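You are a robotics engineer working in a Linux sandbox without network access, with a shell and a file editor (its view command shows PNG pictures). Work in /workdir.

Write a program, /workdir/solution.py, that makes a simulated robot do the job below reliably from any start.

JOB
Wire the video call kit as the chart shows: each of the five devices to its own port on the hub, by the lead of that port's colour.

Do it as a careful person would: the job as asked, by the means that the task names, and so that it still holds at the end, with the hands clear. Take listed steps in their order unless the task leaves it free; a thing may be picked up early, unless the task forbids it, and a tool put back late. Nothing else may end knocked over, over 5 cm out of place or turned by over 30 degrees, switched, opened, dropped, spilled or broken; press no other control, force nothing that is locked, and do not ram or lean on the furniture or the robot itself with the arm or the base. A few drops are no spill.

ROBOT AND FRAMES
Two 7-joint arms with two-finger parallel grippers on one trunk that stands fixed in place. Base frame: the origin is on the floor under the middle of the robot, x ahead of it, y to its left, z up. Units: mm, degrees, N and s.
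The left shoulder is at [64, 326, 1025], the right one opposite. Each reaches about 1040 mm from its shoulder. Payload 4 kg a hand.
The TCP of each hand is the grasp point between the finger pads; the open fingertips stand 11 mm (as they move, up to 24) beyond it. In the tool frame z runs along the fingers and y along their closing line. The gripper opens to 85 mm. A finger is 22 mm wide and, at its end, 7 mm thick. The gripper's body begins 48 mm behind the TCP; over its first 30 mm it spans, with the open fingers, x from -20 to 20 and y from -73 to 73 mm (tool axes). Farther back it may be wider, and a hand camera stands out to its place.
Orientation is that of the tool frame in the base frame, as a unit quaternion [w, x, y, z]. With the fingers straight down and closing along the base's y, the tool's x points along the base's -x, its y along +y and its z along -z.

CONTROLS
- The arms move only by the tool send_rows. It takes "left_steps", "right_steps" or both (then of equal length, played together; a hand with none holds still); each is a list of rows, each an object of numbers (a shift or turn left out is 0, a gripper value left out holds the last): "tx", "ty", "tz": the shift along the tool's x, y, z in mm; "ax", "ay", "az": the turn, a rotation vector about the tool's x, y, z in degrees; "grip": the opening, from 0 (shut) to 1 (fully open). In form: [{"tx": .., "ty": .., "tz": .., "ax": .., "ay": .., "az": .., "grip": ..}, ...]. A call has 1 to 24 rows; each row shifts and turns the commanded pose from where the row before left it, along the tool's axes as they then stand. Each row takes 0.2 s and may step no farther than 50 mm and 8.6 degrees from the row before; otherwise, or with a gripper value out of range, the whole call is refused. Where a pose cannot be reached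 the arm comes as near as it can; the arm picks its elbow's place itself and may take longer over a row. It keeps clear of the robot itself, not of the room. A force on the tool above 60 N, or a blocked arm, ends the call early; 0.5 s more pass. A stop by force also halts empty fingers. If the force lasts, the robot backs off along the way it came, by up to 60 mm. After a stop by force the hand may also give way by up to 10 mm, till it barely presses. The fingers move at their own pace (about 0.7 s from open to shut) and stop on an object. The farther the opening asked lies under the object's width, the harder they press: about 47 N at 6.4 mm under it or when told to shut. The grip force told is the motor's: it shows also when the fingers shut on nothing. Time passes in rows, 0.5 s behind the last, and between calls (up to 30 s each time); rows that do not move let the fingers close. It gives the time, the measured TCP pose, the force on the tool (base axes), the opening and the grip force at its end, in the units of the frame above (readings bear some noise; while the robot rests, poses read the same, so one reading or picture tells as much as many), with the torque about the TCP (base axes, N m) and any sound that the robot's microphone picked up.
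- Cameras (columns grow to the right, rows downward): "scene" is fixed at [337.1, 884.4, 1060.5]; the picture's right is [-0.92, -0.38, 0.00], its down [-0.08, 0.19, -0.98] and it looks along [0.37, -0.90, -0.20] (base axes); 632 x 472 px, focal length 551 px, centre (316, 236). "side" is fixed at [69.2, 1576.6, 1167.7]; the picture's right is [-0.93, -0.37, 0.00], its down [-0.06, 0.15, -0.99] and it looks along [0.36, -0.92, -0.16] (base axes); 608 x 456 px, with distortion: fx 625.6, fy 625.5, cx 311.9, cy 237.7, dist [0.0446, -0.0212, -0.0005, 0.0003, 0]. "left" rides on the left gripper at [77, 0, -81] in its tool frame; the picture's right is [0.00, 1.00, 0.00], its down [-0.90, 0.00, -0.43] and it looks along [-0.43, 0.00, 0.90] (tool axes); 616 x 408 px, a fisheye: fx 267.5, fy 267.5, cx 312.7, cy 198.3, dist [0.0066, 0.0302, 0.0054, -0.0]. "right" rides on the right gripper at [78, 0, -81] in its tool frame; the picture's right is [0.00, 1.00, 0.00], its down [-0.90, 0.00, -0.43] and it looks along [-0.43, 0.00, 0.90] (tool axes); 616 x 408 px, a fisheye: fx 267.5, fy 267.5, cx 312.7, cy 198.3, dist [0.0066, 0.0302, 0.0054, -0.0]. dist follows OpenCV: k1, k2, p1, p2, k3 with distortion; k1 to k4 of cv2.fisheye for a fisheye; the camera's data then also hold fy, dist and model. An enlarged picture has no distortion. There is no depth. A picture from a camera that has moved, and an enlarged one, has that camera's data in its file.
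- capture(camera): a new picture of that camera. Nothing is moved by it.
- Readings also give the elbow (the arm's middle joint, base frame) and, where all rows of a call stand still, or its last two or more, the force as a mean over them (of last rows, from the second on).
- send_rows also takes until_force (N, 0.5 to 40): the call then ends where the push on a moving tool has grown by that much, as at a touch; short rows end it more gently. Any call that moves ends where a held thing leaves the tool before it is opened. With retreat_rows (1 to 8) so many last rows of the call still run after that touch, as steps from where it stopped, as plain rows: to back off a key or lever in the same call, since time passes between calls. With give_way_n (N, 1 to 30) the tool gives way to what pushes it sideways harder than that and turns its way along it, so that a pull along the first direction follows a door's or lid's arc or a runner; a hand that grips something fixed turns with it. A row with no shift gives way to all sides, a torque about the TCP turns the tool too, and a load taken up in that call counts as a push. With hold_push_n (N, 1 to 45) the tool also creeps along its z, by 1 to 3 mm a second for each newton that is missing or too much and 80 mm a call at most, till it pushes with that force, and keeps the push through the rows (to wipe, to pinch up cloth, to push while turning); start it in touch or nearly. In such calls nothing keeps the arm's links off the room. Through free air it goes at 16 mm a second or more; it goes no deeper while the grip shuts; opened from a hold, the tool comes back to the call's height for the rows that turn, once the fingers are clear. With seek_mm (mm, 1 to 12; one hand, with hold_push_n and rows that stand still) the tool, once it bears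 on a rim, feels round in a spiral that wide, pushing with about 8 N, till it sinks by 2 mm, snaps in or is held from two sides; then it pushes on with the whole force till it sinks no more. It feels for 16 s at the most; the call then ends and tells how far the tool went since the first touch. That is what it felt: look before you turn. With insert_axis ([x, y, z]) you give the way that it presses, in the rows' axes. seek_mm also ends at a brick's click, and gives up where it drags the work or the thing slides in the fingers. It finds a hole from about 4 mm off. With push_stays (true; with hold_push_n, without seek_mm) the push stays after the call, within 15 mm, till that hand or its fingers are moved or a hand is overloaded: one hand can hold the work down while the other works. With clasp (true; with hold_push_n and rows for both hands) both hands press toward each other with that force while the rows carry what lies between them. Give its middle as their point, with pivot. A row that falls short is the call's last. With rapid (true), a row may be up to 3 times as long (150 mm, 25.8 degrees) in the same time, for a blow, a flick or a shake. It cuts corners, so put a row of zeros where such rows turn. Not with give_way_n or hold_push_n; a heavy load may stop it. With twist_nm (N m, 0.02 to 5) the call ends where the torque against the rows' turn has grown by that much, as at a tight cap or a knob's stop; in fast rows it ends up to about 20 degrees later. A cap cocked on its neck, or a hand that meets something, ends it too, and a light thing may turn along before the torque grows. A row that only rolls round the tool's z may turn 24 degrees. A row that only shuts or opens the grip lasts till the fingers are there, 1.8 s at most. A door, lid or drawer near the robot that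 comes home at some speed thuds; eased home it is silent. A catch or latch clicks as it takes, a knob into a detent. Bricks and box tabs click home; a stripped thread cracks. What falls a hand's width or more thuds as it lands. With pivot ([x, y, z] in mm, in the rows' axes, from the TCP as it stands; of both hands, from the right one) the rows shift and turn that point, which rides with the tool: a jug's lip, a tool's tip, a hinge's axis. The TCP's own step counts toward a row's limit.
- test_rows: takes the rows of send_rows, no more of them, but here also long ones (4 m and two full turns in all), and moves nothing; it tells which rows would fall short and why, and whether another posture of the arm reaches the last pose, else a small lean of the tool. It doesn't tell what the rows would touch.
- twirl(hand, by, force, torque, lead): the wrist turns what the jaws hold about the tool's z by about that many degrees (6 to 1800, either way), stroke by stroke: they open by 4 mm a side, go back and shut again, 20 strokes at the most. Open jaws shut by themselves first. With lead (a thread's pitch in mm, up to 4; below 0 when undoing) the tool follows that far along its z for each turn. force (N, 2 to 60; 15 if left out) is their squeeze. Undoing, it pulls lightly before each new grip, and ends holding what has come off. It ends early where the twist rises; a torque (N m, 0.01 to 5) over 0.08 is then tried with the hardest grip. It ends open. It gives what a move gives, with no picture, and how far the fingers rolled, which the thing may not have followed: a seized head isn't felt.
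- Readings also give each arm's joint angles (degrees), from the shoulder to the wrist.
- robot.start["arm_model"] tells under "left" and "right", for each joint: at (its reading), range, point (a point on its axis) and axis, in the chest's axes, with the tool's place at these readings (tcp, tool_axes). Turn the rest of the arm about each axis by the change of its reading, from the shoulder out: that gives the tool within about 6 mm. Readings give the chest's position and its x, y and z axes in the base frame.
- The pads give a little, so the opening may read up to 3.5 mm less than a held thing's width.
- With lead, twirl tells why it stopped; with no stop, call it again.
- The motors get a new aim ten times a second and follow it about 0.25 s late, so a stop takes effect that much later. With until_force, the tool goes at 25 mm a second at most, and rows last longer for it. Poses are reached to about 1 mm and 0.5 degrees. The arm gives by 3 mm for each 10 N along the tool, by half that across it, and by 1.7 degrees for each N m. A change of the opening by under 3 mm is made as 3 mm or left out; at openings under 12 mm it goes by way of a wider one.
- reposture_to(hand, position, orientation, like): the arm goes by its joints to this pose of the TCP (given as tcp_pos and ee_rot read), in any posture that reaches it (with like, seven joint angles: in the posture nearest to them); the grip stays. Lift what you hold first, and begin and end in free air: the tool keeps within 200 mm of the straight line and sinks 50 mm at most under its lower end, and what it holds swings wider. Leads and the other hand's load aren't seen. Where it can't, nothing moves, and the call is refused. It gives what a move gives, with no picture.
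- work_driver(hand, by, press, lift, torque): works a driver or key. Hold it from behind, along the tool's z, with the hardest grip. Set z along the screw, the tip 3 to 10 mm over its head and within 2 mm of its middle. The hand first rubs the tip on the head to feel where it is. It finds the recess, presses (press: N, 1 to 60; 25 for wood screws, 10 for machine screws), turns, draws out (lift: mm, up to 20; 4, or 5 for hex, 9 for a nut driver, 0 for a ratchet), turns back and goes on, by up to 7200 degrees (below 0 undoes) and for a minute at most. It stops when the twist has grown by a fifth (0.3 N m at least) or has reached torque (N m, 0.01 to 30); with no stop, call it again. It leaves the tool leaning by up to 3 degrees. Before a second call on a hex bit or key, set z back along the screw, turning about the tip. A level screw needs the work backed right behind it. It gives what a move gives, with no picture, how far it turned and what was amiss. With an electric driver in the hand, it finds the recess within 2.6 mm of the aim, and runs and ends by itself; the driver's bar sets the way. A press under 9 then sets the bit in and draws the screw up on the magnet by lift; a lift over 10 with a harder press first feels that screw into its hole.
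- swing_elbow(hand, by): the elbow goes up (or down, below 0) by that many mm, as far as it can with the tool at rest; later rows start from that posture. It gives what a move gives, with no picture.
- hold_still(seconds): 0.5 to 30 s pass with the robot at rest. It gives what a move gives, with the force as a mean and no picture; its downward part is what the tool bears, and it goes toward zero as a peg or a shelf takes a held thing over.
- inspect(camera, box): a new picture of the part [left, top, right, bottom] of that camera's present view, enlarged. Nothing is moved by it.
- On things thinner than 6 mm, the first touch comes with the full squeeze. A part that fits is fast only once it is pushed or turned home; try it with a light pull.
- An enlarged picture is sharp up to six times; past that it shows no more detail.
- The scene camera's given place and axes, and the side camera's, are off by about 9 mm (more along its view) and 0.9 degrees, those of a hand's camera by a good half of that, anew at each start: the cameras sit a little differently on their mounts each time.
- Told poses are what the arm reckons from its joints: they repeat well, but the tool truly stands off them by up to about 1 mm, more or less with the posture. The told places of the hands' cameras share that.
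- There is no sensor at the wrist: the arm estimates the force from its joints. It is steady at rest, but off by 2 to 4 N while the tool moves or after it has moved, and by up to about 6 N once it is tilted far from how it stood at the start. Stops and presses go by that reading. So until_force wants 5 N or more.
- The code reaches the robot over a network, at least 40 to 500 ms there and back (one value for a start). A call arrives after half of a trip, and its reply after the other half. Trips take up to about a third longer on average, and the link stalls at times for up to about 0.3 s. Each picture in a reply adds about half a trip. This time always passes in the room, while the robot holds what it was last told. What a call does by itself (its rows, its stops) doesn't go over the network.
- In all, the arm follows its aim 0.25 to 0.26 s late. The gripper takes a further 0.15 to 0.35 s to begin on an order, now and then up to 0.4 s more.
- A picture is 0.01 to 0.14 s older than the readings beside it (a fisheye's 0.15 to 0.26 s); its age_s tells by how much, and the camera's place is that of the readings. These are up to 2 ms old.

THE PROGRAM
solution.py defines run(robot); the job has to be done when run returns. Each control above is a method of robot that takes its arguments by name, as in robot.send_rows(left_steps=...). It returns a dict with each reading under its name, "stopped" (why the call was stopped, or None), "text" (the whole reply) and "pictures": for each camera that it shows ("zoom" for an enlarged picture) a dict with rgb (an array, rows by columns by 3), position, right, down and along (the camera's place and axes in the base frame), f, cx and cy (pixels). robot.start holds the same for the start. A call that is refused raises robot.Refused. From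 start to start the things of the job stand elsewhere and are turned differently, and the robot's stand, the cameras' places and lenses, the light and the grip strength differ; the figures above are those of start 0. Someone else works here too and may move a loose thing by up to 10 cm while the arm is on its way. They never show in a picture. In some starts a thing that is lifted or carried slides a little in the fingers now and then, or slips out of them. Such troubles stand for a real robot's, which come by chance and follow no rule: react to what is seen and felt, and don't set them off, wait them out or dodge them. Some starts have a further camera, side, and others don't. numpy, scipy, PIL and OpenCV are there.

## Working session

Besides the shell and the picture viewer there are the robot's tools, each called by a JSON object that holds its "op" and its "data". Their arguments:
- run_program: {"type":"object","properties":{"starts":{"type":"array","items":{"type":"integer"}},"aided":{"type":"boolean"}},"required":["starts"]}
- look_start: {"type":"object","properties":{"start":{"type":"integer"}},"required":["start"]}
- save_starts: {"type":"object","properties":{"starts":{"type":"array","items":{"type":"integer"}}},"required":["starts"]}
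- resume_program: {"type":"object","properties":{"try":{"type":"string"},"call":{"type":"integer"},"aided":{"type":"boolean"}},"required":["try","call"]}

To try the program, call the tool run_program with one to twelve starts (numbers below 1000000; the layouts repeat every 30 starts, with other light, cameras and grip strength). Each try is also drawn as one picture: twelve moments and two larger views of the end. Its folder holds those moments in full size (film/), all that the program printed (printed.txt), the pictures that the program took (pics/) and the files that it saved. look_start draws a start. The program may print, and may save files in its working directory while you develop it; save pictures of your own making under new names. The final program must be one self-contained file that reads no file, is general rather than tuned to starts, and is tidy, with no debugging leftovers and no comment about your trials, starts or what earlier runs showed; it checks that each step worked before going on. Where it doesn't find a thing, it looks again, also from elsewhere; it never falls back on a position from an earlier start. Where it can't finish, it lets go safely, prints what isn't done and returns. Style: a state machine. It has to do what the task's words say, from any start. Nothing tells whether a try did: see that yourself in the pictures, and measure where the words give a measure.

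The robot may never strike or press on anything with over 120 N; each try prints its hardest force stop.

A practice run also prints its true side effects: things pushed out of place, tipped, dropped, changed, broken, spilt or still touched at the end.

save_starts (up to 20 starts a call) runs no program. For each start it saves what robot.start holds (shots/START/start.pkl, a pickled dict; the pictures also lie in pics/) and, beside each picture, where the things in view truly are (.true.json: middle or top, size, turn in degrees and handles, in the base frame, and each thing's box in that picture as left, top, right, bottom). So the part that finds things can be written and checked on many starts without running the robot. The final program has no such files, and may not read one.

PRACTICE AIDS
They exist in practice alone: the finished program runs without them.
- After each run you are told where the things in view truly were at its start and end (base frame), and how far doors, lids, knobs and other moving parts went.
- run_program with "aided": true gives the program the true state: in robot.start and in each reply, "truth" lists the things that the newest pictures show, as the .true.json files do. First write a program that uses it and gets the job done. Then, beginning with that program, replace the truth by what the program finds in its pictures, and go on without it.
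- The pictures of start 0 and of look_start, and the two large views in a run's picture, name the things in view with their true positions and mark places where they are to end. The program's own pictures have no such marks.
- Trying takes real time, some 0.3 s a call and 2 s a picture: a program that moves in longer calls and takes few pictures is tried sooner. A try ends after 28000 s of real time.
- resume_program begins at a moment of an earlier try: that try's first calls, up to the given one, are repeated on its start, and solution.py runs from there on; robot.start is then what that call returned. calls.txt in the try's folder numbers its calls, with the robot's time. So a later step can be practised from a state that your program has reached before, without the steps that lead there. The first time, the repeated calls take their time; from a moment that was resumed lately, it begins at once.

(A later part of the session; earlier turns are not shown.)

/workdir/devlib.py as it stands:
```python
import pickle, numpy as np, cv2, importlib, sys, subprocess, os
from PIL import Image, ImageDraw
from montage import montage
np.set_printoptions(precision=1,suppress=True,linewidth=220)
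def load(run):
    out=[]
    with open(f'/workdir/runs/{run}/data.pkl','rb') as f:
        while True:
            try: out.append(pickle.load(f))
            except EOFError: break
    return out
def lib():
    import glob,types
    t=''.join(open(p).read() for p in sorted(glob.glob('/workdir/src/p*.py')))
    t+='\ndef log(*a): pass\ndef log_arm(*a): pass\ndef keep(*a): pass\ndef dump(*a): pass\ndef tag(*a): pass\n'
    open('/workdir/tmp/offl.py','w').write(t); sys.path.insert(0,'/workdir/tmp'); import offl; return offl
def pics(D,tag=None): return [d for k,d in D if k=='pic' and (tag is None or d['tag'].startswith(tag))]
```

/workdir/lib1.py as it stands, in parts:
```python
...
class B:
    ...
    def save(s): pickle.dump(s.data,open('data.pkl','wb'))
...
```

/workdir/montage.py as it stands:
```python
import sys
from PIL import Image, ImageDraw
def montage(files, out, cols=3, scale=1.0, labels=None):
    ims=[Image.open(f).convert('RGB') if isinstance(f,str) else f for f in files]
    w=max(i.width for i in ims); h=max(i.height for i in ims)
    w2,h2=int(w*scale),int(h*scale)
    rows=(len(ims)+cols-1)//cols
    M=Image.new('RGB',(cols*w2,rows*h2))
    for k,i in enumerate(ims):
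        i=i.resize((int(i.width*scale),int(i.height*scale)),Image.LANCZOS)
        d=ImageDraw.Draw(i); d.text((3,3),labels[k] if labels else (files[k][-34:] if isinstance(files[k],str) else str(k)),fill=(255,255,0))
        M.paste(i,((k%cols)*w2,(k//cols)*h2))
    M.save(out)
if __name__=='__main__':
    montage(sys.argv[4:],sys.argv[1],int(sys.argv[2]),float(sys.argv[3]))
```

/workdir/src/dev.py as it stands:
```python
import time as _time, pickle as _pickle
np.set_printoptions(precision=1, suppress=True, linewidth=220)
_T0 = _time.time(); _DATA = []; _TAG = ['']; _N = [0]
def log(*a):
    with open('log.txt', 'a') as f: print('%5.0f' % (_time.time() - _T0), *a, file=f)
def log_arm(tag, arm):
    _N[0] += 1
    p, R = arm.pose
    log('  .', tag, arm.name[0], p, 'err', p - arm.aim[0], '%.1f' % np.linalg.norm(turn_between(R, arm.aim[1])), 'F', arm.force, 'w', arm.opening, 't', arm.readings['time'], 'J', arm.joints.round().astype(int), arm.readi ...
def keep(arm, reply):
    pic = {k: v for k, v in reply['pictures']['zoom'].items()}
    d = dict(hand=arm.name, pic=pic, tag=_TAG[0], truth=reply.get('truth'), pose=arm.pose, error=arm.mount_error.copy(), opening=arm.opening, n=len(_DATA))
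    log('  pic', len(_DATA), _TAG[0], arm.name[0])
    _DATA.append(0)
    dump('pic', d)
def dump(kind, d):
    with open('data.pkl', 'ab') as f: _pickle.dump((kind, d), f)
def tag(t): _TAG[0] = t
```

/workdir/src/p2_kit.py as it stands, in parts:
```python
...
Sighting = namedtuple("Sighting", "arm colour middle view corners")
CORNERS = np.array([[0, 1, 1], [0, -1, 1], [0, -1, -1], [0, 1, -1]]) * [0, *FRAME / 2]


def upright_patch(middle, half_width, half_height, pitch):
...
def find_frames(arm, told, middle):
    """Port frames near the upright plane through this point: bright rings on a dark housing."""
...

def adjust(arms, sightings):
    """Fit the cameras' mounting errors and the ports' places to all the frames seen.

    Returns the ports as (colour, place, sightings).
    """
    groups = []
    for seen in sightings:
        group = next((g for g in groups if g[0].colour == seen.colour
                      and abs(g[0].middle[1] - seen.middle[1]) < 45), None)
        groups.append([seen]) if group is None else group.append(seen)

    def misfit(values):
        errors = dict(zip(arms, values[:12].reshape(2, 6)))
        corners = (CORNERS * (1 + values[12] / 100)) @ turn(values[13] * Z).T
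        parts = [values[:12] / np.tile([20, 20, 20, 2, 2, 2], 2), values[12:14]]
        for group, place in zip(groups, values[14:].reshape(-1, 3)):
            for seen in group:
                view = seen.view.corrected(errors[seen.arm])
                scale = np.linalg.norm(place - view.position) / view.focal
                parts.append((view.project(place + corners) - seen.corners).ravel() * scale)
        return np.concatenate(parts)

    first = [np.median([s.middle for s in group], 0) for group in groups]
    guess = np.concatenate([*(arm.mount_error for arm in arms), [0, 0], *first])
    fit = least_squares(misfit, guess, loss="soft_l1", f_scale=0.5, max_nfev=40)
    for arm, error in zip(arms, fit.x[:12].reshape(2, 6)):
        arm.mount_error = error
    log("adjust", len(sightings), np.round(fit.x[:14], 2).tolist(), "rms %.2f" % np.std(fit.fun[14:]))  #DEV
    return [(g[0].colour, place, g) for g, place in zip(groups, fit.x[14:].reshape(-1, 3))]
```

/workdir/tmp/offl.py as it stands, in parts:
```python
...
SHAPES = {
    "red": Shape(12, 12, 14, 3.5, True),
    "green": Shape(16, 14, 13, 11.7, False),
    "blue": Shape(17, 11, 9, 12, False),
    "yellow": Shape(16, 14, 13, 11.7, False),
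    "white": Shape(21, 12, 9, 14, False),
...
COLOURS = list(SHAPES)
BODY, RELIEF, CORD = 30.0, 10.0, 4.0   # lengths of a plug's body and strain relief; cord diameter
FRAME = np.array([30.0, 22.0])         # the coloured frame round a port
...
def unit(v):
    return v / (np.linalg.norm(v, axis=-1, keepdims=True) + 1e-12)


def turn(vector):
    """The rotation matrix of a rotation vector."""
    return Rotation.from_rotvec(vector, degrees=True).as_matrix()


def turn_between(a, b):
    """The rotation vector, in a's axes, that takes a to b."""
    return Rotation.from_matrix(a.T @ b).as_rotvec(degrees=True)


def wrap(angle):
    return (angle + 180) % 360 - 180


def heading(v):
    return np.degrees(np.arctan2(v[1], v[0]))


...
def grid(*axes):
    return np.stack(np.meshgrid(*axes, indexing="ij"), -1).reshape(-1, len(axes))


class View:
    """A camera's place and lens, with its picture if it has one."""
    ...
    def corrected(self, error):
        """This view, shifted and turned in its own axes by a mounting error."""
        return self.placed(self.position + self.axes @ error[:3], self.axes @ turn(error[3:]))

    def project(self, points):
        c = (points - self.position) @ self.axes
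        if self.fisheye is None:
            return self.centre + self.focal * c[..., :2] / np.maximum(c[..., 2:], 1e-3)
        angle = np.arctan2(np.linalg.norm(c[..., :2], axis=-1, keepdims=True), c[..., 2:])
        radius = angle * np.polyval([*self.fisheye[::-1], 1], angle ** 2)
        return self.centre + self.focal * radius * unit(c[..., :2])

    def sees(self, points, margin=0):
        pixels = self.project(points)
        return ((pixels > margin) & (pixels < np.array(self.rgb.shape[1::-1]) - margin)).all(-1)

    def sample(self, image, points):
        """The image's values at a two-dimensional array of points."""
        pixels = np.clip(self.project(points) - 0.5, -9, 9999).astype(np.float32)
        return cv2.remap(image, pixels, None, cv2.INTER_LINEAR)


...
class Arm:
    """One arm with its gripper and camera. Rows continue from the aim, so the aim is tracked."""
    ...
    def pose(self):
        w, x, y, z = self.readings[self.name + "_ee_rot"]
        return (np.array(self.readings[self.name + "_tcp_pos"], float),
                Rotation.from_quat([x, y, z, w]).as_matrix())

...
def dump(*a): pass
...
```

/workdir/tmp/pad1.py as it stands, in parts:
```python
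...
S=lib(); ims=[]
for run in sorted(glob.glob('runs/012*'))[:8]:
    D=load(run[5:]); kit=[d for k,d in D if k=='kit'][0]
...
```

View /workdir/tmp/m1.png

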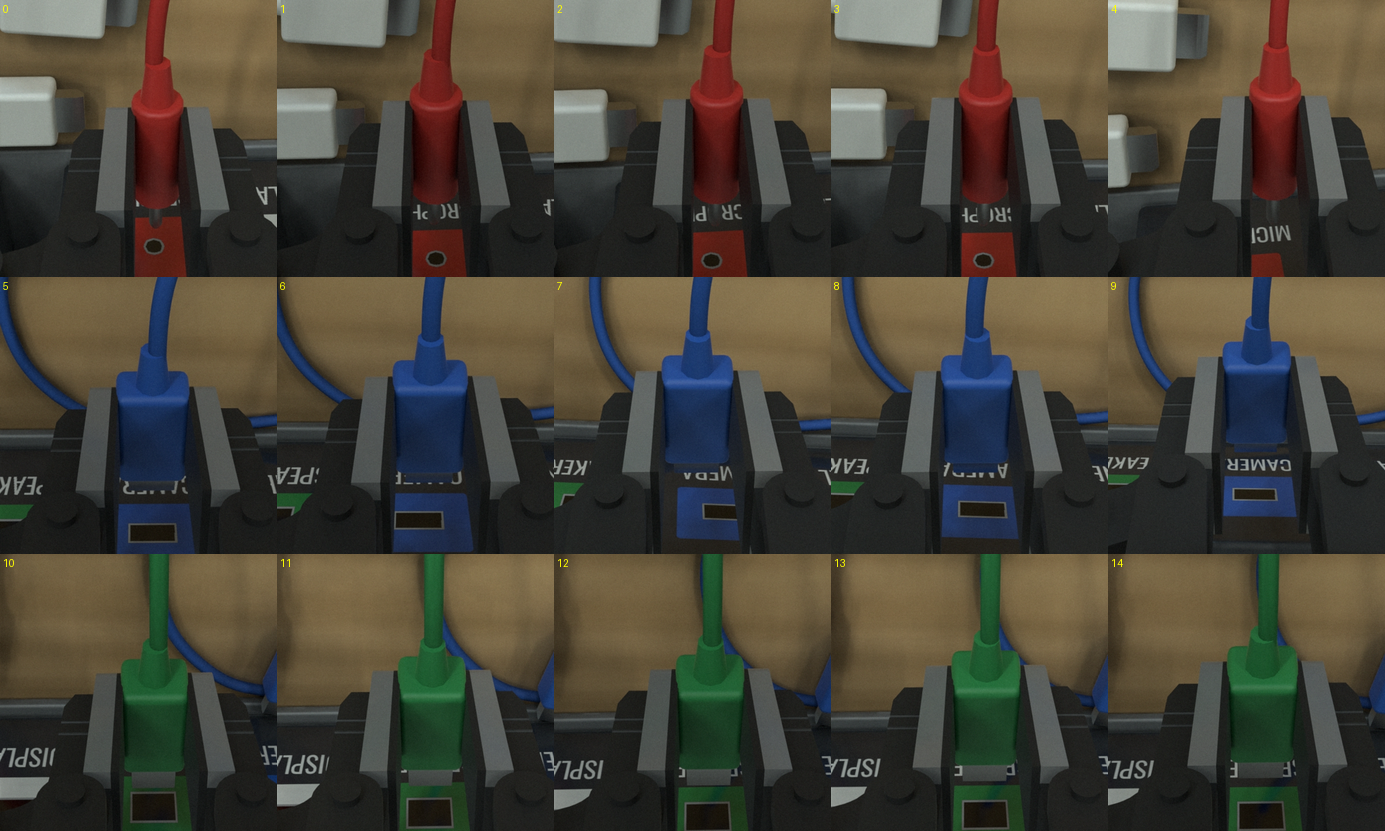

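```bash
cd /workdir; sed -i "s/arm.readings.get('sound') or ''/[l for l in arm.readings['text'].splitlines() if l.startswith('heard')] or ''/" src/dev.py; cat > tmp/col1.py <<'E'
from devlib import *
import glob
S=lib()
img=Image.new('RGB',(900,900),(40,40,40)); dr=ImageDraw.Draw(img)
def put(uv,c,r=0):
    for u,v in uv: x=450+u*250;y=450-v*250; dr.ellipse([x-r,y-r,x+r,y+r],fill=c) if r else dr.point([x,y],fill=c)
for k in (-1.5,-1,-.5,0,.5,1,1.5): dr.line([450+k*250,0,450+k*250,900],fill=(70,70,70)); dr.line([0,450+k*250,900,450+k*250],fill=(70,70,70))
stats={}
for run in sorted(glob.glob('runs/012*')):
    D=load(run[5:]); T=[d for k,d in D if k=='truth'][0]
    for d in pics(D,'survey')+pics(D,'close'):
        v=S.View(d['pic']).corrected(d['error']); im=cv2.GaussianBlur(v.rgb.astype(np.float32),(0,0),1)
        P=S.grid(np.arange(490,690,7),np.arange(-420,600,7),[740]); P=P[v.sees(P,3)]
        if len(P)<50: continue
        L=np.log(im+10); w=v.sample(L,P[None])[0]; W=np.median(w,0)
        f=lambda c:np.c_[c[:,0]-c[:,1],c[:,2]-c[:,1]]
        stats.setdefault('wood',[]).append(np.r_[f(W[None])[0],W.mean()])
        put(f(w-W)[::12],(160,110,60))
        P=S.grid(np.arange(400,470,9),np.arange(-420,600,19),[740]); P=P[v.sees(P,3)]
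        if len(P): put(f(v.sample(L,P[None])[0]-W)[::5],(255,0,255))
        for t in T:
            col=t['name'].split()[0]; sh=S.SHAPES[col]; R=S.turn((t['yaw']+90)*S.Z)
            P=np.array(t['centre'])+S.grid([-10,-3,4,9],[-3,0,3],[sh.height/2-1])@R.T
            if not v.sees(P,3).all(): continue
            c=v.sample(L,P[None])[0]-W; put(f(c),col if col!='green' else (0,255,0)); stats.setdefault(col,[]).append(np.r_[np.median(f(c),0),np.median(c.mean(1))])
img.save('tmp/m1.png'); np.set_printoptions(precision=2)
for k,s in stats.items(): print(k,len(s),*np.percentile(s,[2,50,98],axis=0))
E
./py tmp/col1.py; ./py - <<'E'
from devlib import *
import glob
ims=[]
for run in sorted(glob.glob('runs/012*'))[:6]:
    p=pics(load(run[5:]),'close'); ims+=[Image.fromarray(d['pic']['rgb']) for d in p if d['tag'][6:] in('white','yellow')][:4]+[Image.fromarray(p[1]['pic']['rgb'])]
montage(ims,'tmp/m2.png',6,0.38)
E
```

```text
wood 179 [ 0.09 -0.4   4.43] [ 0.17 -0.33  4.65] [ 0.23 -0.24  4.85]
green 83 [-0.99 -0.2  -0.47] [-0.94 -0.18 -0.39] [-0.75 -0.11 -0.3 ]
white 98 [-0.2   0.26  0.29] [-0.19  0.28  0.44] [-0.16  0.31  0.55]
blue 96 [-0.73  0.79 -0.42] [-0.67  0.86 -0.32] [-0.6   0.9  -0.18]
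red 85 [ 0.58  0.21 -0.52] [ 0.7   0.24 -0.38] [ 0.81  0.27 -0.17]
yellow 86 [-0.05 -1.05 -0.23] [-0.03 -0.92 -0.07] [-0.02 -0.69  0.05]
```

View /workdir/tmp/m1.png

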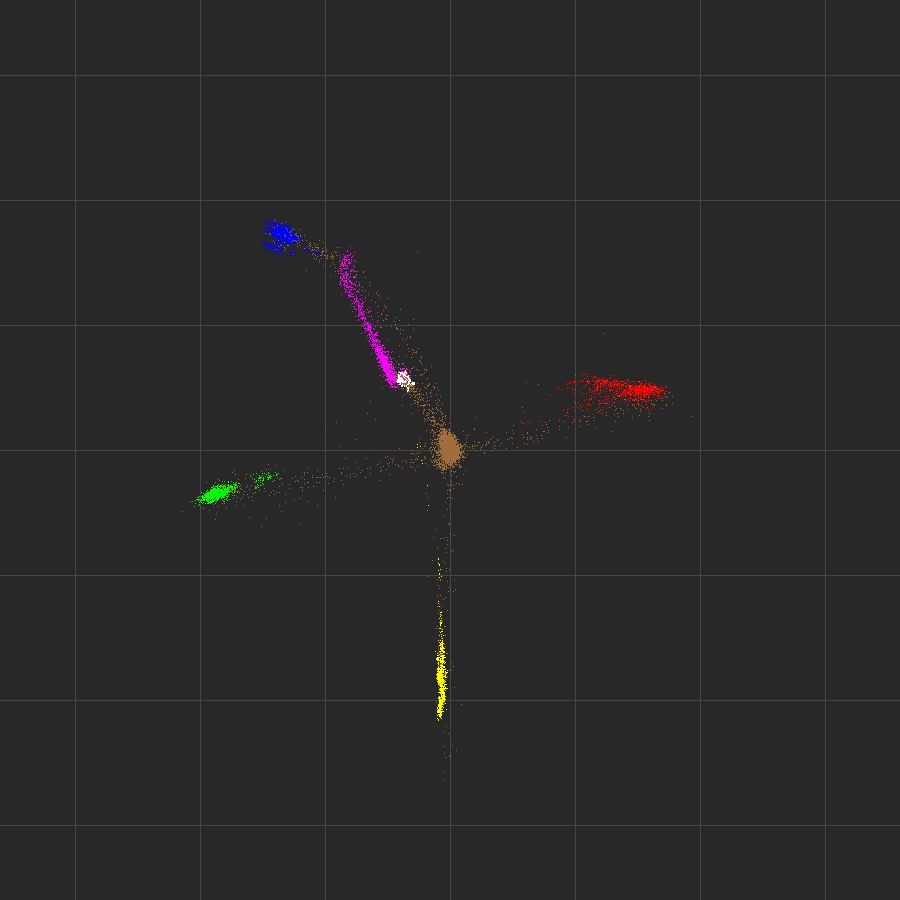

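View /workdir/tmp/m2.png

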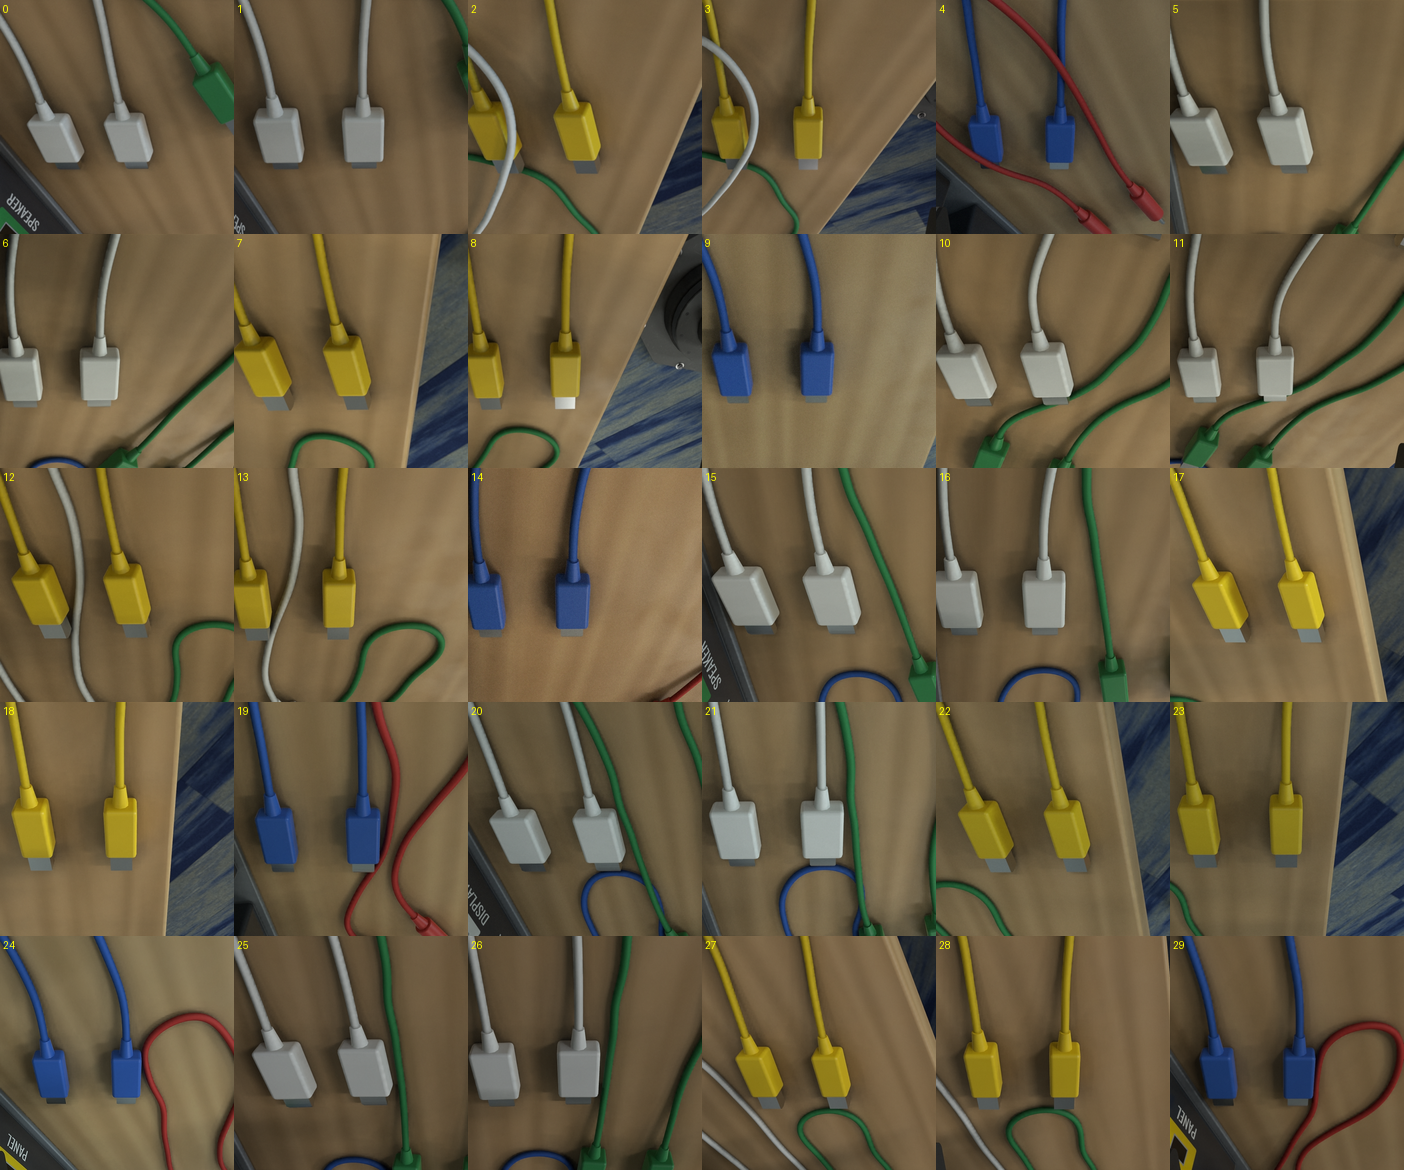

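```bash
cd /workdir; cat > src/p3_vision.py <<'E'


# ---------------------------------------------------------------- seeing the leads

# Each lead's log(red / green) and log(blue / green), less those of the table top.
HUES = {"red": (0.70, 0.24), "green": (-0.94, -0.18), "blue": (-0.67, 0.86),
        "yellow": (-0.03, -0.92), "white": (-0.19, 0.28)}
GREY = np.array([-0.2, 0.33])


def ramp(values, low, high):
    return np.clip((values - low) / (high - low), 0, 1)


def paint(view, bare):
    """Give the view a map for each lead colour, and one of the table, from the table's colour."""
    shade = np.log(cv2.GaussianBlur(view.rgb.astype(np.float32), (0, 0), 0.9) + 10) - bare
    hue, light = shade[..., ::2] - shade[..., 1:2], shade.mean(2)
    view.maps = {"table": ramp(np.linalg.norm(hue, axis=2), 0.2, 0.12)}
    for colour, (u, v) in HUES.items():
        length = np.hypot(u, v)
        along = hue @ np.float32([u, v]) / length
        off = np.abs(hue @ np.float32([-v, u])) / length
        if colour == "white":
            share = (ramp(along, 0.06, 0.27) * ramp(along, 0.62, 0.5) * ramp(off, 0.18, 0.1)
                     * ramp(light, -0.45, -0.1))
        else:
            share = (ramp(along, max(GREY @ (u, v) / length, 0.08), 0.75 * length)
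                     * ramp(off - 0.15 * along, 0.16, 0.06))
        view.maps[colour] = share.astype(np.float32)
    return view


def table_colour(view, points):
    """The table top's log colour at these of its points; None if too few of them show it."""
    points = points[view.sees(points, 2)]
    if len(points) < 40:
        return None
    shade = np.log(view.sample(view.rgb, points[None])[0].astype(np.float32) + 10)
    middle = np.median(shade, 0)
    alike = np.ptp(shade - middle, axis=1) < 0.12
    return np.median(shade[alike], 0) if alike.mean() > 0.55 else None


def covered(views, points, colours=COLOURS):
    """Which of the points lie on a lead of these colours in every view that sees them."""
    seen = np.array([view.sees(points) for view in views])
    found = np.zeros(len(points), bool)
    for colour in colours:
        on = np.array([view.sample(view.maps[colour], points[None])[0] > 0.45 for view in views])
        found |= (on | ~seen).all(0)
    return found & seen.any(0)


def plug_hulls(shape):
    """Points on the body and on the strain relief, in the plug's frame."""
    edge = 1.6
    ring = np.array([[0, np.cos(a), np.sin(a)] for a in np.arange(0.01, 2 * np.pi, np.pi / 12)])
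    normals = np.concatenate([ring * np.cos(a) + X * np.sin(a) for a in (-1.3, -0.7, -0.1, 0.1, 0.7, 1.3)])
    core = np.sign(normals)
    if shape.round:
        core[:, 1:] = unit(normals[:, 1:])
    body = core * (np.array([BODY, shape.width, shape.height]) / 2 - edge) + edge * normals
    relief = np.concatenate([3.75 * ring - BODY / 2 * X, 2.75 * ring - (BODY / 2 + RELIEF) * X])
    return body, relief


HULLS = {colour: plug_hulls(shape) for colour, shape in SHAPES.items()}


class Plug:
    """A plug's pose, and how well the pictures bear it out (0 to 1)."""

    def __init__(self, colour, position, axes, score=0.0):
        self.colour, self.shape = colour, SHAPES[colour]
        self.position, self.axes, self.score = position, axes, score

    def at(self, points):
        return self.position + np.asarray(points, float) @ self.axes.T

    @property
    def tip(self):
        return self.at((BODY / 2 + self.shape.nose) * X)

    @property
    def yaw(self):
        return heading(self.axes[:, 0])

    @property
    def pitch(self):
        return np.degrees(np.arcsin(self.axes[2, 0]))

    def nudged(self, step):
        return Plug(self.colour, self.at(step[:3]), self.axes @ turn(step[3:]))

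    def carried(self, position, axes):
        """This plug, given in a tool's frame, in the base frame."""
        return Plug(self.colour, position + axes @ self.position, axes @ self.axes, self.score)

    def held(self, position, axes):
        """This plug in the frame of a tool at this pose."""
        return self.carried(-axes.T @ position, axes.T)

    def outline(self, view):
        """Points of the plug's frame along its outline in the view, and the outward normals."""
        scale = view.focal / ((self.position - view.position) @ view.axes[:, 2])
        parts = []
        for hull in HULLS[self.colour]:
            pixels = view.project(self.at(hull)).astype(np.float32)
            order = cv2.convexHull(pixels, returnPoints=False)[:, 0]
            order = np.r_[order, order[0]]
            edges = np.diff(pixels[order], axis=0)
            length = np.r_[0, np.cumsum(np.linalg.norm(edges, axis=1))]
            where = np.arange(0, length[-1], scale)
            points = np.stack([np.interp(where, length, c) for c in hull[order].T], 1)
            normals = unit(edges[np.searchsorted(length, where, "right") - 1][:, ::-1] * [1, -1])
            parts.append((points, normals, pixels[order]))
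        (body, body_normals, body_hull), (relief, relief_normals, relief_hull) = parts

        def outside(points, hull):
            return np.array([cv2.pointPolygonTest(hull, p, True) < -0.8 * scale
                             for p in view.project(self.at(points)).tolist()])

        cord = view.project(self.at([[-BODY / 2, 0, 0], [-BODY / 2 - 2 * RELIEF, 0, 0]]))
        keep_body = outside(body, relief_hull) & outside(body, cord.astype(np.float32))
        keep_relief = outside(relief, body_hull) & (relief[:, 0] > 0.5 - BODY / 2 - RELIEF)
        return (np.r_[body[keep_body], relief[keep_relief]],
                np.r_[body_normals[keep_body], relief_normals[keep_relief]], scale)

    def edges(self, view, reach):
        """For each outline point: how far out the picture's edge lies, and how strong it is."""
        points, normals, scale = self.outline(view)
        inside = view.sees(self.at(points), 3)
        points, normals = points[inside], normals[inside]
        if not len(points):
            return points, normals, np.zeros(0), np.zeros(0)
        width = max(3, int(6 / scale))
        steps = np.arange(-int(reach * 4) - width, int(reach * 4) + width + 1) / 4
        pixels = view.project(self.at(points))[:, None] + scale * steps[:, None] * normals[:, None]
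        profile = cv2.remap(view.maps[self.colour], (pixels - 0.5).astype(np.float32), None,
                            cv2.INTER_LINEAR, borderMode=cv2.BORDER_REPLICATE)
        drop = np.maximum(profile[:, :-2 * width] - profile[:, 2 * width:], 1e-6)
        steps = steps[width:-width]
        best = steps[np.argmax(drop * np.exp(-0.5 * (steps / reach) ** 2), 1)]
        weight = drop * (np.abs(steps - best[:, None]) <= width / 2)
        weight = np.maximum(weight - 0.5 * weight.max(1, keepdims=True), 0)
        return points, normals / scale, weight @ steps / weight.sum(1), drop.max(1)

    def fit(self, views, spread, reaches=(5, 4, 3, 2, 1.5), start=None):
        """The pose that matches the outline best, given this pose as a prior with this spread."""
        plug, trials = start or self, np.eye(6) * 0.1
        for reach in reaches:
            near = [plug.nudged(step) for step in trials]
            drift = np.r_[(plug.position - self.position) @ self.axes, turn_between(self.axes, plug.axes)]
            rows, gaps = [np.diag(1 / np.array(spread, float))], [-drift / spread]
            for view in views:
                points, normals, gap, strength = plug.edges(view, reach)
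                pixels = view.project(plug.at(points))
                slopes = np.stack([((view.project(other.at(points)) - pixels) * normals).sum(1)
                                   for other in near], 1) * 10
                weight = ramp(strength, 0.15, 0.6) / np.hypot(1, 2.5 * gap / reach) / (0.4 * reach + 0.4)
                rows.append(slopes * weight[:, None])
                gaps.append(gap * weight)
            plug = plug.nudged(np.linalg.lstsq(np.concatenate(rows), np.concatenate(gaps), rcond=None)[0])
        plug.scores = [plug.match(view) for view in views]
        plug.score = float(np.mean(plug.scores))
        return plug

    def match(self, view):
        _, _, gap, strength = self.edges(view, 1.5)
        return float(np.mean(ramp(strength, 0.2, 0.5) * ramp(np.abs(gap), 1.3, 0.6))) if len(gap) > 20 else 0.0


class Chart:
    """A view laid flat on a level plane, a millimetre to the pixel; rows run along x."""

    def __init__(self, view, low, high, height):
        self.view, self.low, self.height = view, np.floor(low), height
        axes = [np.arange(a, b) for a, b in zip(self.low, high)]
        self.points = grid(*axes, [height]).reshape(len(axes[0]), -1, 3)

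    def share(self, name):
        return self.view.sample(self.view.maps[name], self.points)


def plug_guesses(view, colour, place):
    """Level poses for a plug that lies about this place, the likeliest first."""
    shape = SHAPES[colour]
    half = shape.width / 2
    inner = np.r_[grid(np.arange(-13, 14, 3.2), [2 - half, 0, half - 2], [0]), grid(np.arange(-17, -34, -1.5), [0], [0])]
    outer = np.r_[grid(np.arange(-22, 14, 3.2), [-half - 4, half + 4], [0]), grid([20, 22, 24, 26], [-3, 0, 3], [0]),
                  grid([-22, -25], [-6, 6], [0])]
    poses = [Plug(colour, place + turn(yaw * Z)[:, 0] * slide, turn(yaw * Z))
             for yaw in range(0, 360, 10) for slide in (-8, -4, 0, 4, 8)]
    values = view.sample(view.maps[colour], np.array([pose.at(np.r_[inner, outer]) for pose in poses]))
    merit = values[:, :len(inner)].mean(1) - values[:, len(inner):].mean(1)
    best = poses[np.argmax(merit)]
    opposite = np.array([pose.axes[:, 0] @ best.axes[:, 0] < 0 for pose in poses])
    return best, poses[np.argmax(np.where(opposite, merit, -9))]


def find_plugs(views, colour, low, high, table, hidden=()):
    """Loose plugs of this colour on the table between two corners, apart from the hidden ones."""
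    height = table + SHAPES[colour].height / 2
    disc = cv2.getStructuringElement(cv2.MORPH_ELLIPSE, (9, 9))
    plugs = []
    for view in views:
        chart = Chart(view, low, high, height)
        share = view.maps[colour].copy()
        for plug in hidden:
            hull = cv2.convexHull(view.project(plug.at(1.2 * HULLS[colour][0])).astype(np.int32))
            cv2.fillConvexPoly(share, hull, 0)
        thick = cv2.erode((view.sample(share, chart.points) > 0.5).astype(np.uint8), disc, borderValue=0)
        count, _, sizes, middles = cv2.connectedComponentsWithStats(thick)
        for size, (column, row) in zip(sizes[1:, cv2.CC_STAT_AREA], middles[1:]):
            place = chart.points[int(row), int(column)]
            if size < 12 or any(np.linalg.norm(place - p.position) < 12 for p in plugs):
                continue
            seeing = [v for v in views if v.sees(place, 25)]
            if not seeing:
                continue
            fits = [guess.fit(seeing, (10, 10, 2.5, 8, 6, 20)) for guess in plug_guesses(view, colour, place)]
            plugs += [fit for fit in fits if fit.score > 0.5]
    best = []
    for plug in sorted(plugs, key=lambda p: -p.score):
        if all(np.linalg.norm(plug.position - other.position) > 13 for other in best):
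            best.append(plug)
    return best
E
cat >> devlib.py <<'E'
def draw(S,view,plugs,half=None,size=300):
    im=Image.fromarray(view.rgb); 
    if half:
        c=view.project(plugs[0].position); sc=view.focal/((plugs[0].position-view.position)@view.axes[:,2]); r=half*sc
        box=(c[0]-r,c[1]-r,c[0]+r,c[1]+r); im=im.transform((size,size),Image.EXTENT,box,Image.BILINEAR); f=lambda p:(p-c+r)*size/2/r
    else: f=lambda p:p
    dr=ImageDraw.Draw(im)
    for p in plugs:
        for q in f(view.project(p.at(p.outline(view)[0]))): dr.point(q.tolist(),fill='cyan' if p.colour in('red','yellow') else 'magenta')
        q=f(view.project(p.tip)); dr.ellipse([q[0]-2,q[1]-2,q[0]+2,q[1]+2],outline='cyan')
    return im
def painted(S,d,bare=None):
    v=S.View(d['pic']).corrected(d['error'])
    b=S.table_colour(v,S.grid(np.arange(490,690,7),np.arange(-500,700,7),[740]))
    return S.paint(v,b if b is not None else bare)
E
cat > tmp/vis1.py <<'E'
from devlib import *
import glob,time
S=lib(); ims=[]; E=[];E2=[]
for run in sorted(glob.glob('runs/012*')):
    D=load(run[5:]); T=[d for k,d in D if k=='truth'][0]; t0=time.time()
    V=[painted(S,d) for d in pics(D,'survey')]; t1=time.time()
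    line=[]
    for col in S.COLOURS:
        P=S.find_plugs(V,col,[470,-560],[700,760],740)
        ts=[t for t in T if t['name'].startswith(col)]
        def err(p):
            c=p.at([(p.shape.nose-10)/2,0,0]); t=min(ts,key=lambda t:np.linalg.norm(c-t['centre'])); return np.r_[c-t['centre'],S.wrap(p.yaw-90-t['yaw']),p.pitch,p.score]
        for p in P:
            e=err(p); E.append(e)
            if np.abs(e[:3]).max()>3 or abs(e[3])>5 or p.score<0.7: print('  ',run,col,p.position,e,np.round(p.scores,2).tolist())
        line.append('%s %d'%(col,len(P)))
        C=[painted(S,d) for d in pics(D,'close '+col)]
        if len(C)==2 and P:
            p=min(P,key=lambda p:p.position[0]); q=p.fit(C,(10,10,10,15,15,20)); e=err(q); E2.append(e)
            if q.score<0.85 or len(ims)<5: ims.append(draw(S,C[0],[q],32,250)); print('  close',col,e)
    print(run,line,'%.1f %.1f'%(t1-t0,time.time()-t1))
np.set_printoptions(precision=2); print(np.mean(E,0),np.std(E,0)); print(np.mean(E2,0),np.std(E2,0))
montage(ims[:18],'tmp/m1.png',6,1)
E
./py tmp/vis1.py
```

```text
  close red [0.7 0.9 2.1 0.5 2.1 1. ]
  close green [ 1.6  0.4  1.5  0.  -0.9  1. ]
   runs/012_start127 blue [662.6 413.7 746.2] [ 0.4  0.3  1.3 -0.9 -3.8  0.7] [0.73, 0.76, 0.57]
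  close blue [ 0.7 -0.1  2.5 -0.7 -2.1  1. ]
   runs/012_start127 yellow [574.1 -98.  748.1] [ 1.6 -1.6  1.  -2.8 -2.   0.6] [0.62, 0.68]
  close yellow [ 0.8 -1.6  0.6 -0.5 -0.8  1. ]
  close white [ 0.8 -1.3  2.1  1.4  4.5  0.8]
runs/012_start127 ['red 2', 'green 2', 'blue 2', 'yellow 2', 'white 2'] 0.4 2.5
  close white [ 0.2  1.  -0.4  0.3  1.4  0.8]
runs/012_start158 ['red 2', 'green 2', 'blue 2', 'yellow 2', 'white 2'] 0.4 2.5
  close white [-0.8 -0.7  0.9  0.8  3.3  0.8]
runs/012_start189 ['red 2', 'green 2', 'blue 2', 'yellow 2', 'white 2'] 0.4 2.3
   runs/012_start220 red [594.6 499.9 749.2] [-0.5 -1.5  3.4  2.6  5.6  1. ] [1.0, 1.0, 1.0]
   runs/012_start220 red [631.7 522.9 749. ] [-1.4 -1.5  3.2  3.3  5.4  1. ] [1.0, 1.0, 1.0]
   runs/012_start220 yellow [ 551.2 -106.9  750.2] [-0.7 -2.4  3.2 -0.4 -2.7  0.9] [0.82, 0.95]
   runs/012_start220 yellow [ 508.3 -106.4  750.1] [ 0.3 -3.   3.2 -1.8  2.6  0.9] [0.74, 0.96]
runs/012_start220 ['red 2', 'green 2', 'blue 2', 'yellow 2', 'white 2'] 0.3 2.5
runs/012_start251 ['red 2', 'green 2', 'blue 2', 'yellow 2', 'white 2'] 0.3 2.4
   runs/012_start282 green [555.6 186.4 752.7] [-0.3 -2.1  5.9 -0.3  7.4  0.8] [0.72, 0.96]
  close white [ 0.3  0.1 -0.1  0.5  4.1  0.8]
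runs/012_start282 ['red 2', 'green 2', 'blue 2', 'yellow 2', 'white 2'] 0.3 2.3
runs/012_start313 ['red 2', 'green 2', 'blue 2', 'yellow 2', 'white 2'] 0.3 2.4
   runs/012_start34 green [527.2 115.9 749. ] [-1.  -0.6  2.2 -0.7  7.8  0.6] [0.46, 0.74]
   runs/012_start34 yellow [581.2 -99.3 752.1] [-1.3 -1.9  5.1 -0.2  3.2  0.8] [0.69, 0.93]
   runs/012_start34 yellow [ 538.7 -111.9  750.8] [-1.8 -1.5  3.7  1.2 -1.2  0.7] [0.68, 0.78]
runs/012_start34 ['red 2', 'green 2', 'blue 2', 'yellow 2', 'white 2'] 0.3 2.3
   runs/012_start65 green [576.3  86.6 750.5] [ 1.1 -0.9  3.7  0.3  6.3  0.9] [0.73, 0.98]
   runs/012_start65 yellow [ 544.8 -139.2  750.5] [ 0.9 -1.7  3.5  0.5 -1.   0.9] [0.82, 0.97]
   runs/012_start65 yellow [ 588.5 -142.6  749.1] [   0.4   -3.1    2.1 -177.4   -0.8    0.8] [0.73, 0.79]
  close white [1.1 0.  0.9 1.1 2.  0.8]
runs/012_start65 ['red 2', 'green 2', 'blue 2', 'yellow 2', 'white 2'] 0.3 2.6
   runs/012_start96 red [625.8 454.3 749.3] [ 0.6 -1.8  3.3  0.7  0.2  0.9] [0.91, 0.92]
   runs/012_start96 red [665.5 436.7 749.4] [ 0.3 -1.4  3.4  0.8  0.4  0.9] [0.88, 0.9]
runs/012_start96 ['red 2', 'green 2', 'blue 2', 'yellow 2', 'white 2'] 0.3 2.4
[ 0.08 -0.53  1.22 -1.8   0.58  0.88] [ 0.83  1.    1.47 17.68  3.2   0.08]
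[ 0.3  -0.13  0.43  0.06  0.31  0.96] [0.97 1.28 1.18 0.58 1.88 0.06]
```

View /workdir/tmp/m1.png

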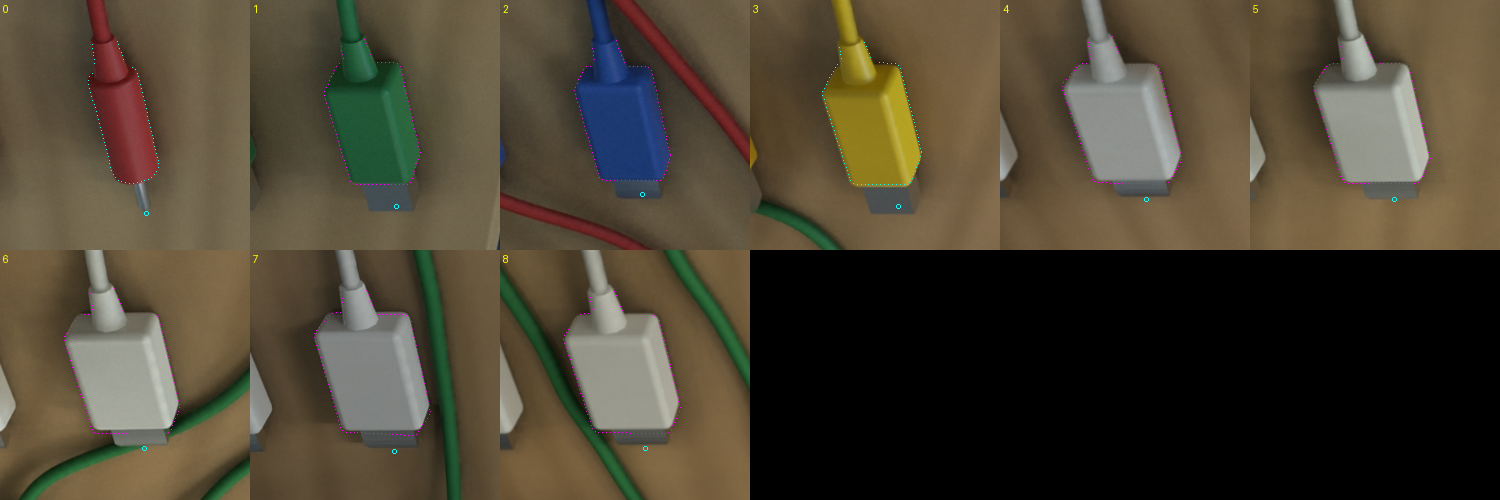

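```bash
cd /workdir; python3 - <<'E'
import re
p='src/p2_kit.py'; t=open(p).read()
t=t.replace('''def adjust(arms, sightings):
    """Fit the cameras' mounting errors and the ports' places to all the frames seen.
''','''def find_pads(arm, told):
    """The inner front corners of the open fingers' light side faces, as (tool point, pixel)."""
    pitch = 0.1
    position, axes = arm.pose
    view = told.corrected(arm.mount_error)
    steps = np.arange(-5, 5, pitch)
    marks = []
    for sign in (-1, 1):
        corner = PAD_CORNER * [1, sign, 1] + sign * arm.opening / 2 * Y

        def profile(start, along, across):
            points = start + steps[:, None, None] * along + across[None]
            values = view.sample(view.rgb, position + points @ axes.T).mean(1).astype(np.float32)
            return np.gradient(cv2.GaussianBlur(values ** 2.2, (1, 0), 0, sigmaY=2) ** (1 / 2.2), axis=0)

        def peak(slope):
            best = steps[np.argmax(slope * np.exp(-0.5 * (steps / 3) ** 2))]
            weight = np.maximum(slope * (np.abs(steps - best) < 1.2), 0) ** 2
            return weight @ steps / (weight.sum() + 1e-9)

        inner = peak(profile(corner, sign * Y, np.outer(np.arange(-24, -6, 0.5), Z)).mean(1))
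        found = corner + sign * inner * Y
        front = peak(np.linalg.norm(profile(found, Z, np.outer(sign * np.arange(1.2, 4, 0.1), Y)), axis=1))
        marks.append((corner, view.project(position + axes @ (found + front * Z))))
        log("pad", arm.name[0], "%.2f %.2f" % (inner, front))  #DEV
    return [(arm, told, position + axes @ corner, pixel) for corner, pixel in marks]


def adjust(arms, sightings, pads=()):
    """Fit the cameras' mounting errors and the ports' places to the frames and pads seen.
''')
t=t.replace('''        return np.concatenate(parts)

    first''','''        for arm, told, point, pixel in pads:
            scale = np.linalg.norm(point - told.position) / told.focal
            parts.append((told.corrected(errors[arm]).project(point) - pixel) * scale * 25)
        return np.concatenate(parts)

    first''')
t=t.replace('''* [0, *FRAME / 2]
''','''* [0, *FRAME / 2]
PAD_CORNER = np.array([11.0, 1.7, 7.2])   # in the tool frame, y from the open pad's face
''')
open(p,'w').write(t)
E
cat > tmp/cal2.py <<'E'
from devlib import *
import glob
S=lib(); np.set_printoptions(precision=2)
out=[]; S.log=lambda *a: out.append([float(x) for x in a[2].split()]) if a[0]=='pad' else None
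res={}
for run in sorted(glob.glob('runs/012*')):
    D=load(run[5:]); st=D[0][1]; kit=[d for k,d in D if k=='kit'][0]
    arms={n:S.Arm(None,n,dict(st)) for n in('left','right')}
    seen=[];pads=[]
    for d in pics(D):
        if d['tag'] not in('scan','calib'): continue
        a=arms[d['hand']]; a.mount_error=d['error']; v=S.View(d['pic'])
        c=v.axes@S.unit(np.r_[(308-v.centre)/v.focal,1]); t=v.position+c*(705-v.position[0])/c[0]; t[2]=782
        seen+=S.find_frames(a,v,t)
    for a,e in zip(arms.values(),kit['errors']): a.mount_error=e
    for d in pics(D,'pads'):
        if d['opening']<80: continue
        a=arms[d['hand']]; x,y,z,w=S.Rotation.from_matrix(d['pose'][1]).as_quat()
        a.readings.update({a.name+'_tcp_pos':d['pose'][0],a.name+'_ee_rot':[w,x,y,z],a.name+'_grip_width':d['opening']})
        pads+=S.find_pads(a,S.View(d['pic']))
    ports=S.adjust(list(arms.values()),seen,pads)
    P=np.array([p for c,p,g in ports if len(g)>4]); P0=np.array([p for c,p in kit['ports'] if min(abs(P[:,1]-p[1]))<5])
    print(run[5:],np.array(out[-4:]).ravel(),P0.mean(0),P.mean(0),len(ports))
    res[run]={n:a.mount_error for n,a in arms.items()}
print(np.mean(out,0),np.median(out,0),np.std(out,0)); pickle.dump(res,open('tmp/cal2.pkl','wb'))
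E
./py tmp/cal2.py
```

```text
012_start127 [-0.72 -0.75 -0.11 -0.47  0.82  2.24  1.26  2.49] [705.73 159.93 782.68] [705.77 159.83 782.8 ] 10
012_start158 [-1.36 -0.54 -0.44 -0.32 -0.36  0.44 -1.34  0.65] [705.51  60.23 782.41] [705.43  61.18 782.37] 10
012_start189 [-0.74 -0.03 -0.45 -0.01  0.43  0.6  -0.97  0.62] [705.18  59.23 782.29] [705.14  59.48 782.33] 10
012_start220 [-0.82 -2.   -0.82 -1.85  0.03  1.43  2.05  2.19] [705.09 159.85 782.09] [704.96 159.64 781.84] 10
012_start251 [ 0.44  0.46 -0.31  0.52  1.34  1.62  0.6   1.35] [705.13 109.22 781.69] [705.16 109.33 781.82] 10
012_start282 [-0.02 -0.68 -0.65 -0.69  1.05  1.   -0.21  0.89] [705.21 209.26 781.95] [705.21 209.39 781.95] 10
012_start313 [0.76 1.67 0.27 1.35 0.55 0.3  0.39 0.39] [705.1  109.62 781.9 ] [705.17 109.62 782.06] 10
012_start34 [ 0.67  0.03 -0.77 -0.07  0.48  2.48  1.87  2.72] [704.6  159.57 781.62] [704.61 159.6  781.78] 10
012_start65 [-0.48 -0.66 -0.77 -0.65 -0.82 -1.91 -1.33 -1.83] [705.17 109.65 782.85] [704.99 109.94 782.61] 10
012_start96 [ 0.52 -1.08 -2.45 -1.05  1.93  3.67  0.46  3.54] [705.78 108.92 781.97] [705.75 109.52 781.99] 10
[-0.    0.45] [-0.07  0.42] [0.97 1.43]
```

```bash
cd /workdir; sed -i 's/\[11.0, 1.7, 7.2\]/[11.0, 1.7, 7.6]/' src/p2_kit.py; ./py tmp/cal2.py | tail -1; python3 - <<'E'
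p='src/p3_vision.py'; t=open(p).read()
t=t.replace('''    def match(self, view):''','''    def tail(self, views):
        """How much more of its colour lies behind the body than ahead of it."""
        points = grid(np.arange(19, 31), [-1, 0, 1], [0])
        shares = [view.sample(view.maps[self.colour], self.at([-points, points])).mean(1) for view in views]
        return float(np.mean(shares, 0) @ [1, -1])

    def match(self, view):''')
t=t.replace('''            plugs += [fit for fit in fits if fit.score > 0.5]
''','''            fit = max(fits, key=lambda p: p.score + 0.5 * p.tail(seeing))
            if fit.score > 0.5:
                plugs.append(fit)
''')
open(p,'w').write(t)
p='tmp/vis1.py'; t=open(p).read()
t=t.replace("    V=[painted","    cal=pickle.load(open('tmp/cal2.pkl','rb'))[run]\n    for d in pics(D): d['error']=cal[d['hand']]\n    V=[painted")
t=t.replace("if q.score<0.85 or len(ims)<5: ims.append(draw(S,C[0],[q],32,250)); print('  close',col,e)","""B.setdefault(col,[]).append(e); pts,n,g,s=[np.concatenate(x) for x in zip(*[q.edges(c,1.5) for c in C])]
            G.setdefault(col,[]).append([np.median(g[m]) for m in (pts[:,0]>14.3,abs(pts[:,0])<12,(pts[:,0]<-14.3)&(pts[:,0]>-15.01),(abs(pts[:,0]+14)<0.7),pts[:,0]<-15.5)])""").replace("E=[];","E=[];B={};G={};").replace("montage(ims[:18],'tmp/m1.png',6,1)","for c in B: print(c,np.mean(B[c],0),np.std(B[c],0),np.nanmean(G[c],0))").replace("    print(run,line","    if 0: print(run,line").replace("max()>3 or","max()>4 or")
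open(p,'w').write(t)
E
./py tmp/vis1.py 2>&1 | grep -v Warn
```

```text
[-0.    0.15] [-0.07  0.05] [0.97 1.49]
   runs/012_start127 blue [664.6 412.9 747.5] [ 2.3 -0.5  2.5 -1.2 -2.3  0.6] [0.58, 0.76, 0.5]
   runs/012_start127 yellow [575.7 -97.8 748.2] [ 3.1 -1.4  1.2 -2.7 -2.6  0.7] [0.62, 0.7]
   runs/012_start158 white [639.1 -35.5 745.6] [-0.8  3.  -0.4  0.6  0.8  0.6] [0.54, 0.51, 0.64]
   runs/012_start220 blue [678.  411.7 740.7] [ 0.9  1.2 -4.3 -1.3 -2.6  0.9] [0.98, 0.98, 0.99, 0.83]
   runs/012_start220 yellow [ 505.2 -103.7  746.3] [-2.7 -0.2 -0.7 -2.4  3.3  0.7] [0.42, 0.94]
   runs/012_start282 green [555.7 186.3 752.9] [-0.2 -2.2  6.  -0.7  5.8  0.8] [0.67, 0.91]
   runs/012_start282 white [652.4 106.2 747.3] [-0.6 -0.3  1.3  0.9  5.4  0.7] [0.39, 0.86, 0.71]
   runs/012_start34 green [526.3 117.9 744.8] [-1.9  1.3 -2.1  1.1  2.5  0.6] [0.27, 0.89]
   runs/012_start34 green [570.6 122.2 746.4] [-1.6  0.6 -0.6  1.1  1.9  0.6] [0.42, 0.74]
   runs/012_start34 blue [678.5 439.7 747.8] [-0.7  0.3  2.8 -1.8 -1.4  0.7] [0.79, 0.94, 0.28]
   runs/012_start34 yellow [580.7 -98.5 752.1] [-1.8 -1.1  5.2  0.   3.3  0.8] [0.67, 0.92]
   runs/012_start34 yellow [ 538.3 -111.5  751.7] [-2.3 -1.1  4.8  1.4  2.8  0.8] [0.69, 0.82]
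   runs/012_start65 red [605.  507.1 753.1] [-1.3 -1.1  6.8  1.  -8.8  0.7] [0.14, 0.96, 0.98]
   runs/012_start65 red [644.6 492.4 752.1] [-2.8  0.3  5.9  2.8 -7.2  0.6] [0.69, 0.43]
   runs/012_start65 blue [647.4 356.2 747.1] [ 0.4  0.7  2.1 -1.2 -2.1  0.6] [0.21, 0.62, 0.94]
   runs/012_start65 blue [604.6 350.7 736.5] [ 1.6 -6.8 -8.6  1.5  5.4  0.6] [0.24, 0.89]
   runs/012_start96 green [522.2  65.7 751.1] [-0.5 -1.8  4.2 -0.8  5.6  0.8] [0.71, 0.98]
[-0.01 -0.6   1.19 -0.07  0.49  0.85] [1.36 1.24 2.   1.12 3.45 0.11]
[ 0.25 -0.37  0.67 -0.    0.29  0.96] [0.86 1.17 1.2  0.64 2.04 0.07]
red [0.29 0.18 0.64 0.47 2.13 0.99] [0.8  1.32 1.46 0.44 0.68 0.01] [0.14 0.06 0.22 0.29 0.26]
green [ 0.69  0.16 -0.15 -0.44 -1.    1.  ] [0.61 0.99 1.12 0.35 1.24 0.01] [-0.1  -0.01 -0.1  -0.09  0.13]
blue [ 0.52 -0.15  0.93 -0.46 -1.46  1.  ] [0.42 0.74 1.08 0.43 0.36 0.01] [-0.04 -0.09 -0.11 -0.12  0.14]
yellow [-0.04 -1.26  0.56 -0.17 -0.78  0.99] [1.13 1.05 0.8  0.45 0.67 0.03] [-0.    0.04 -0.1  -0.02  0.27]
white [-0.21 -0.79  1.39  0.59  2.58  0.85] [0.81 0.94 0.87 0.57 1.94 0.06] [ 0.47  0.07  0.09 -0.02  0.23]
```

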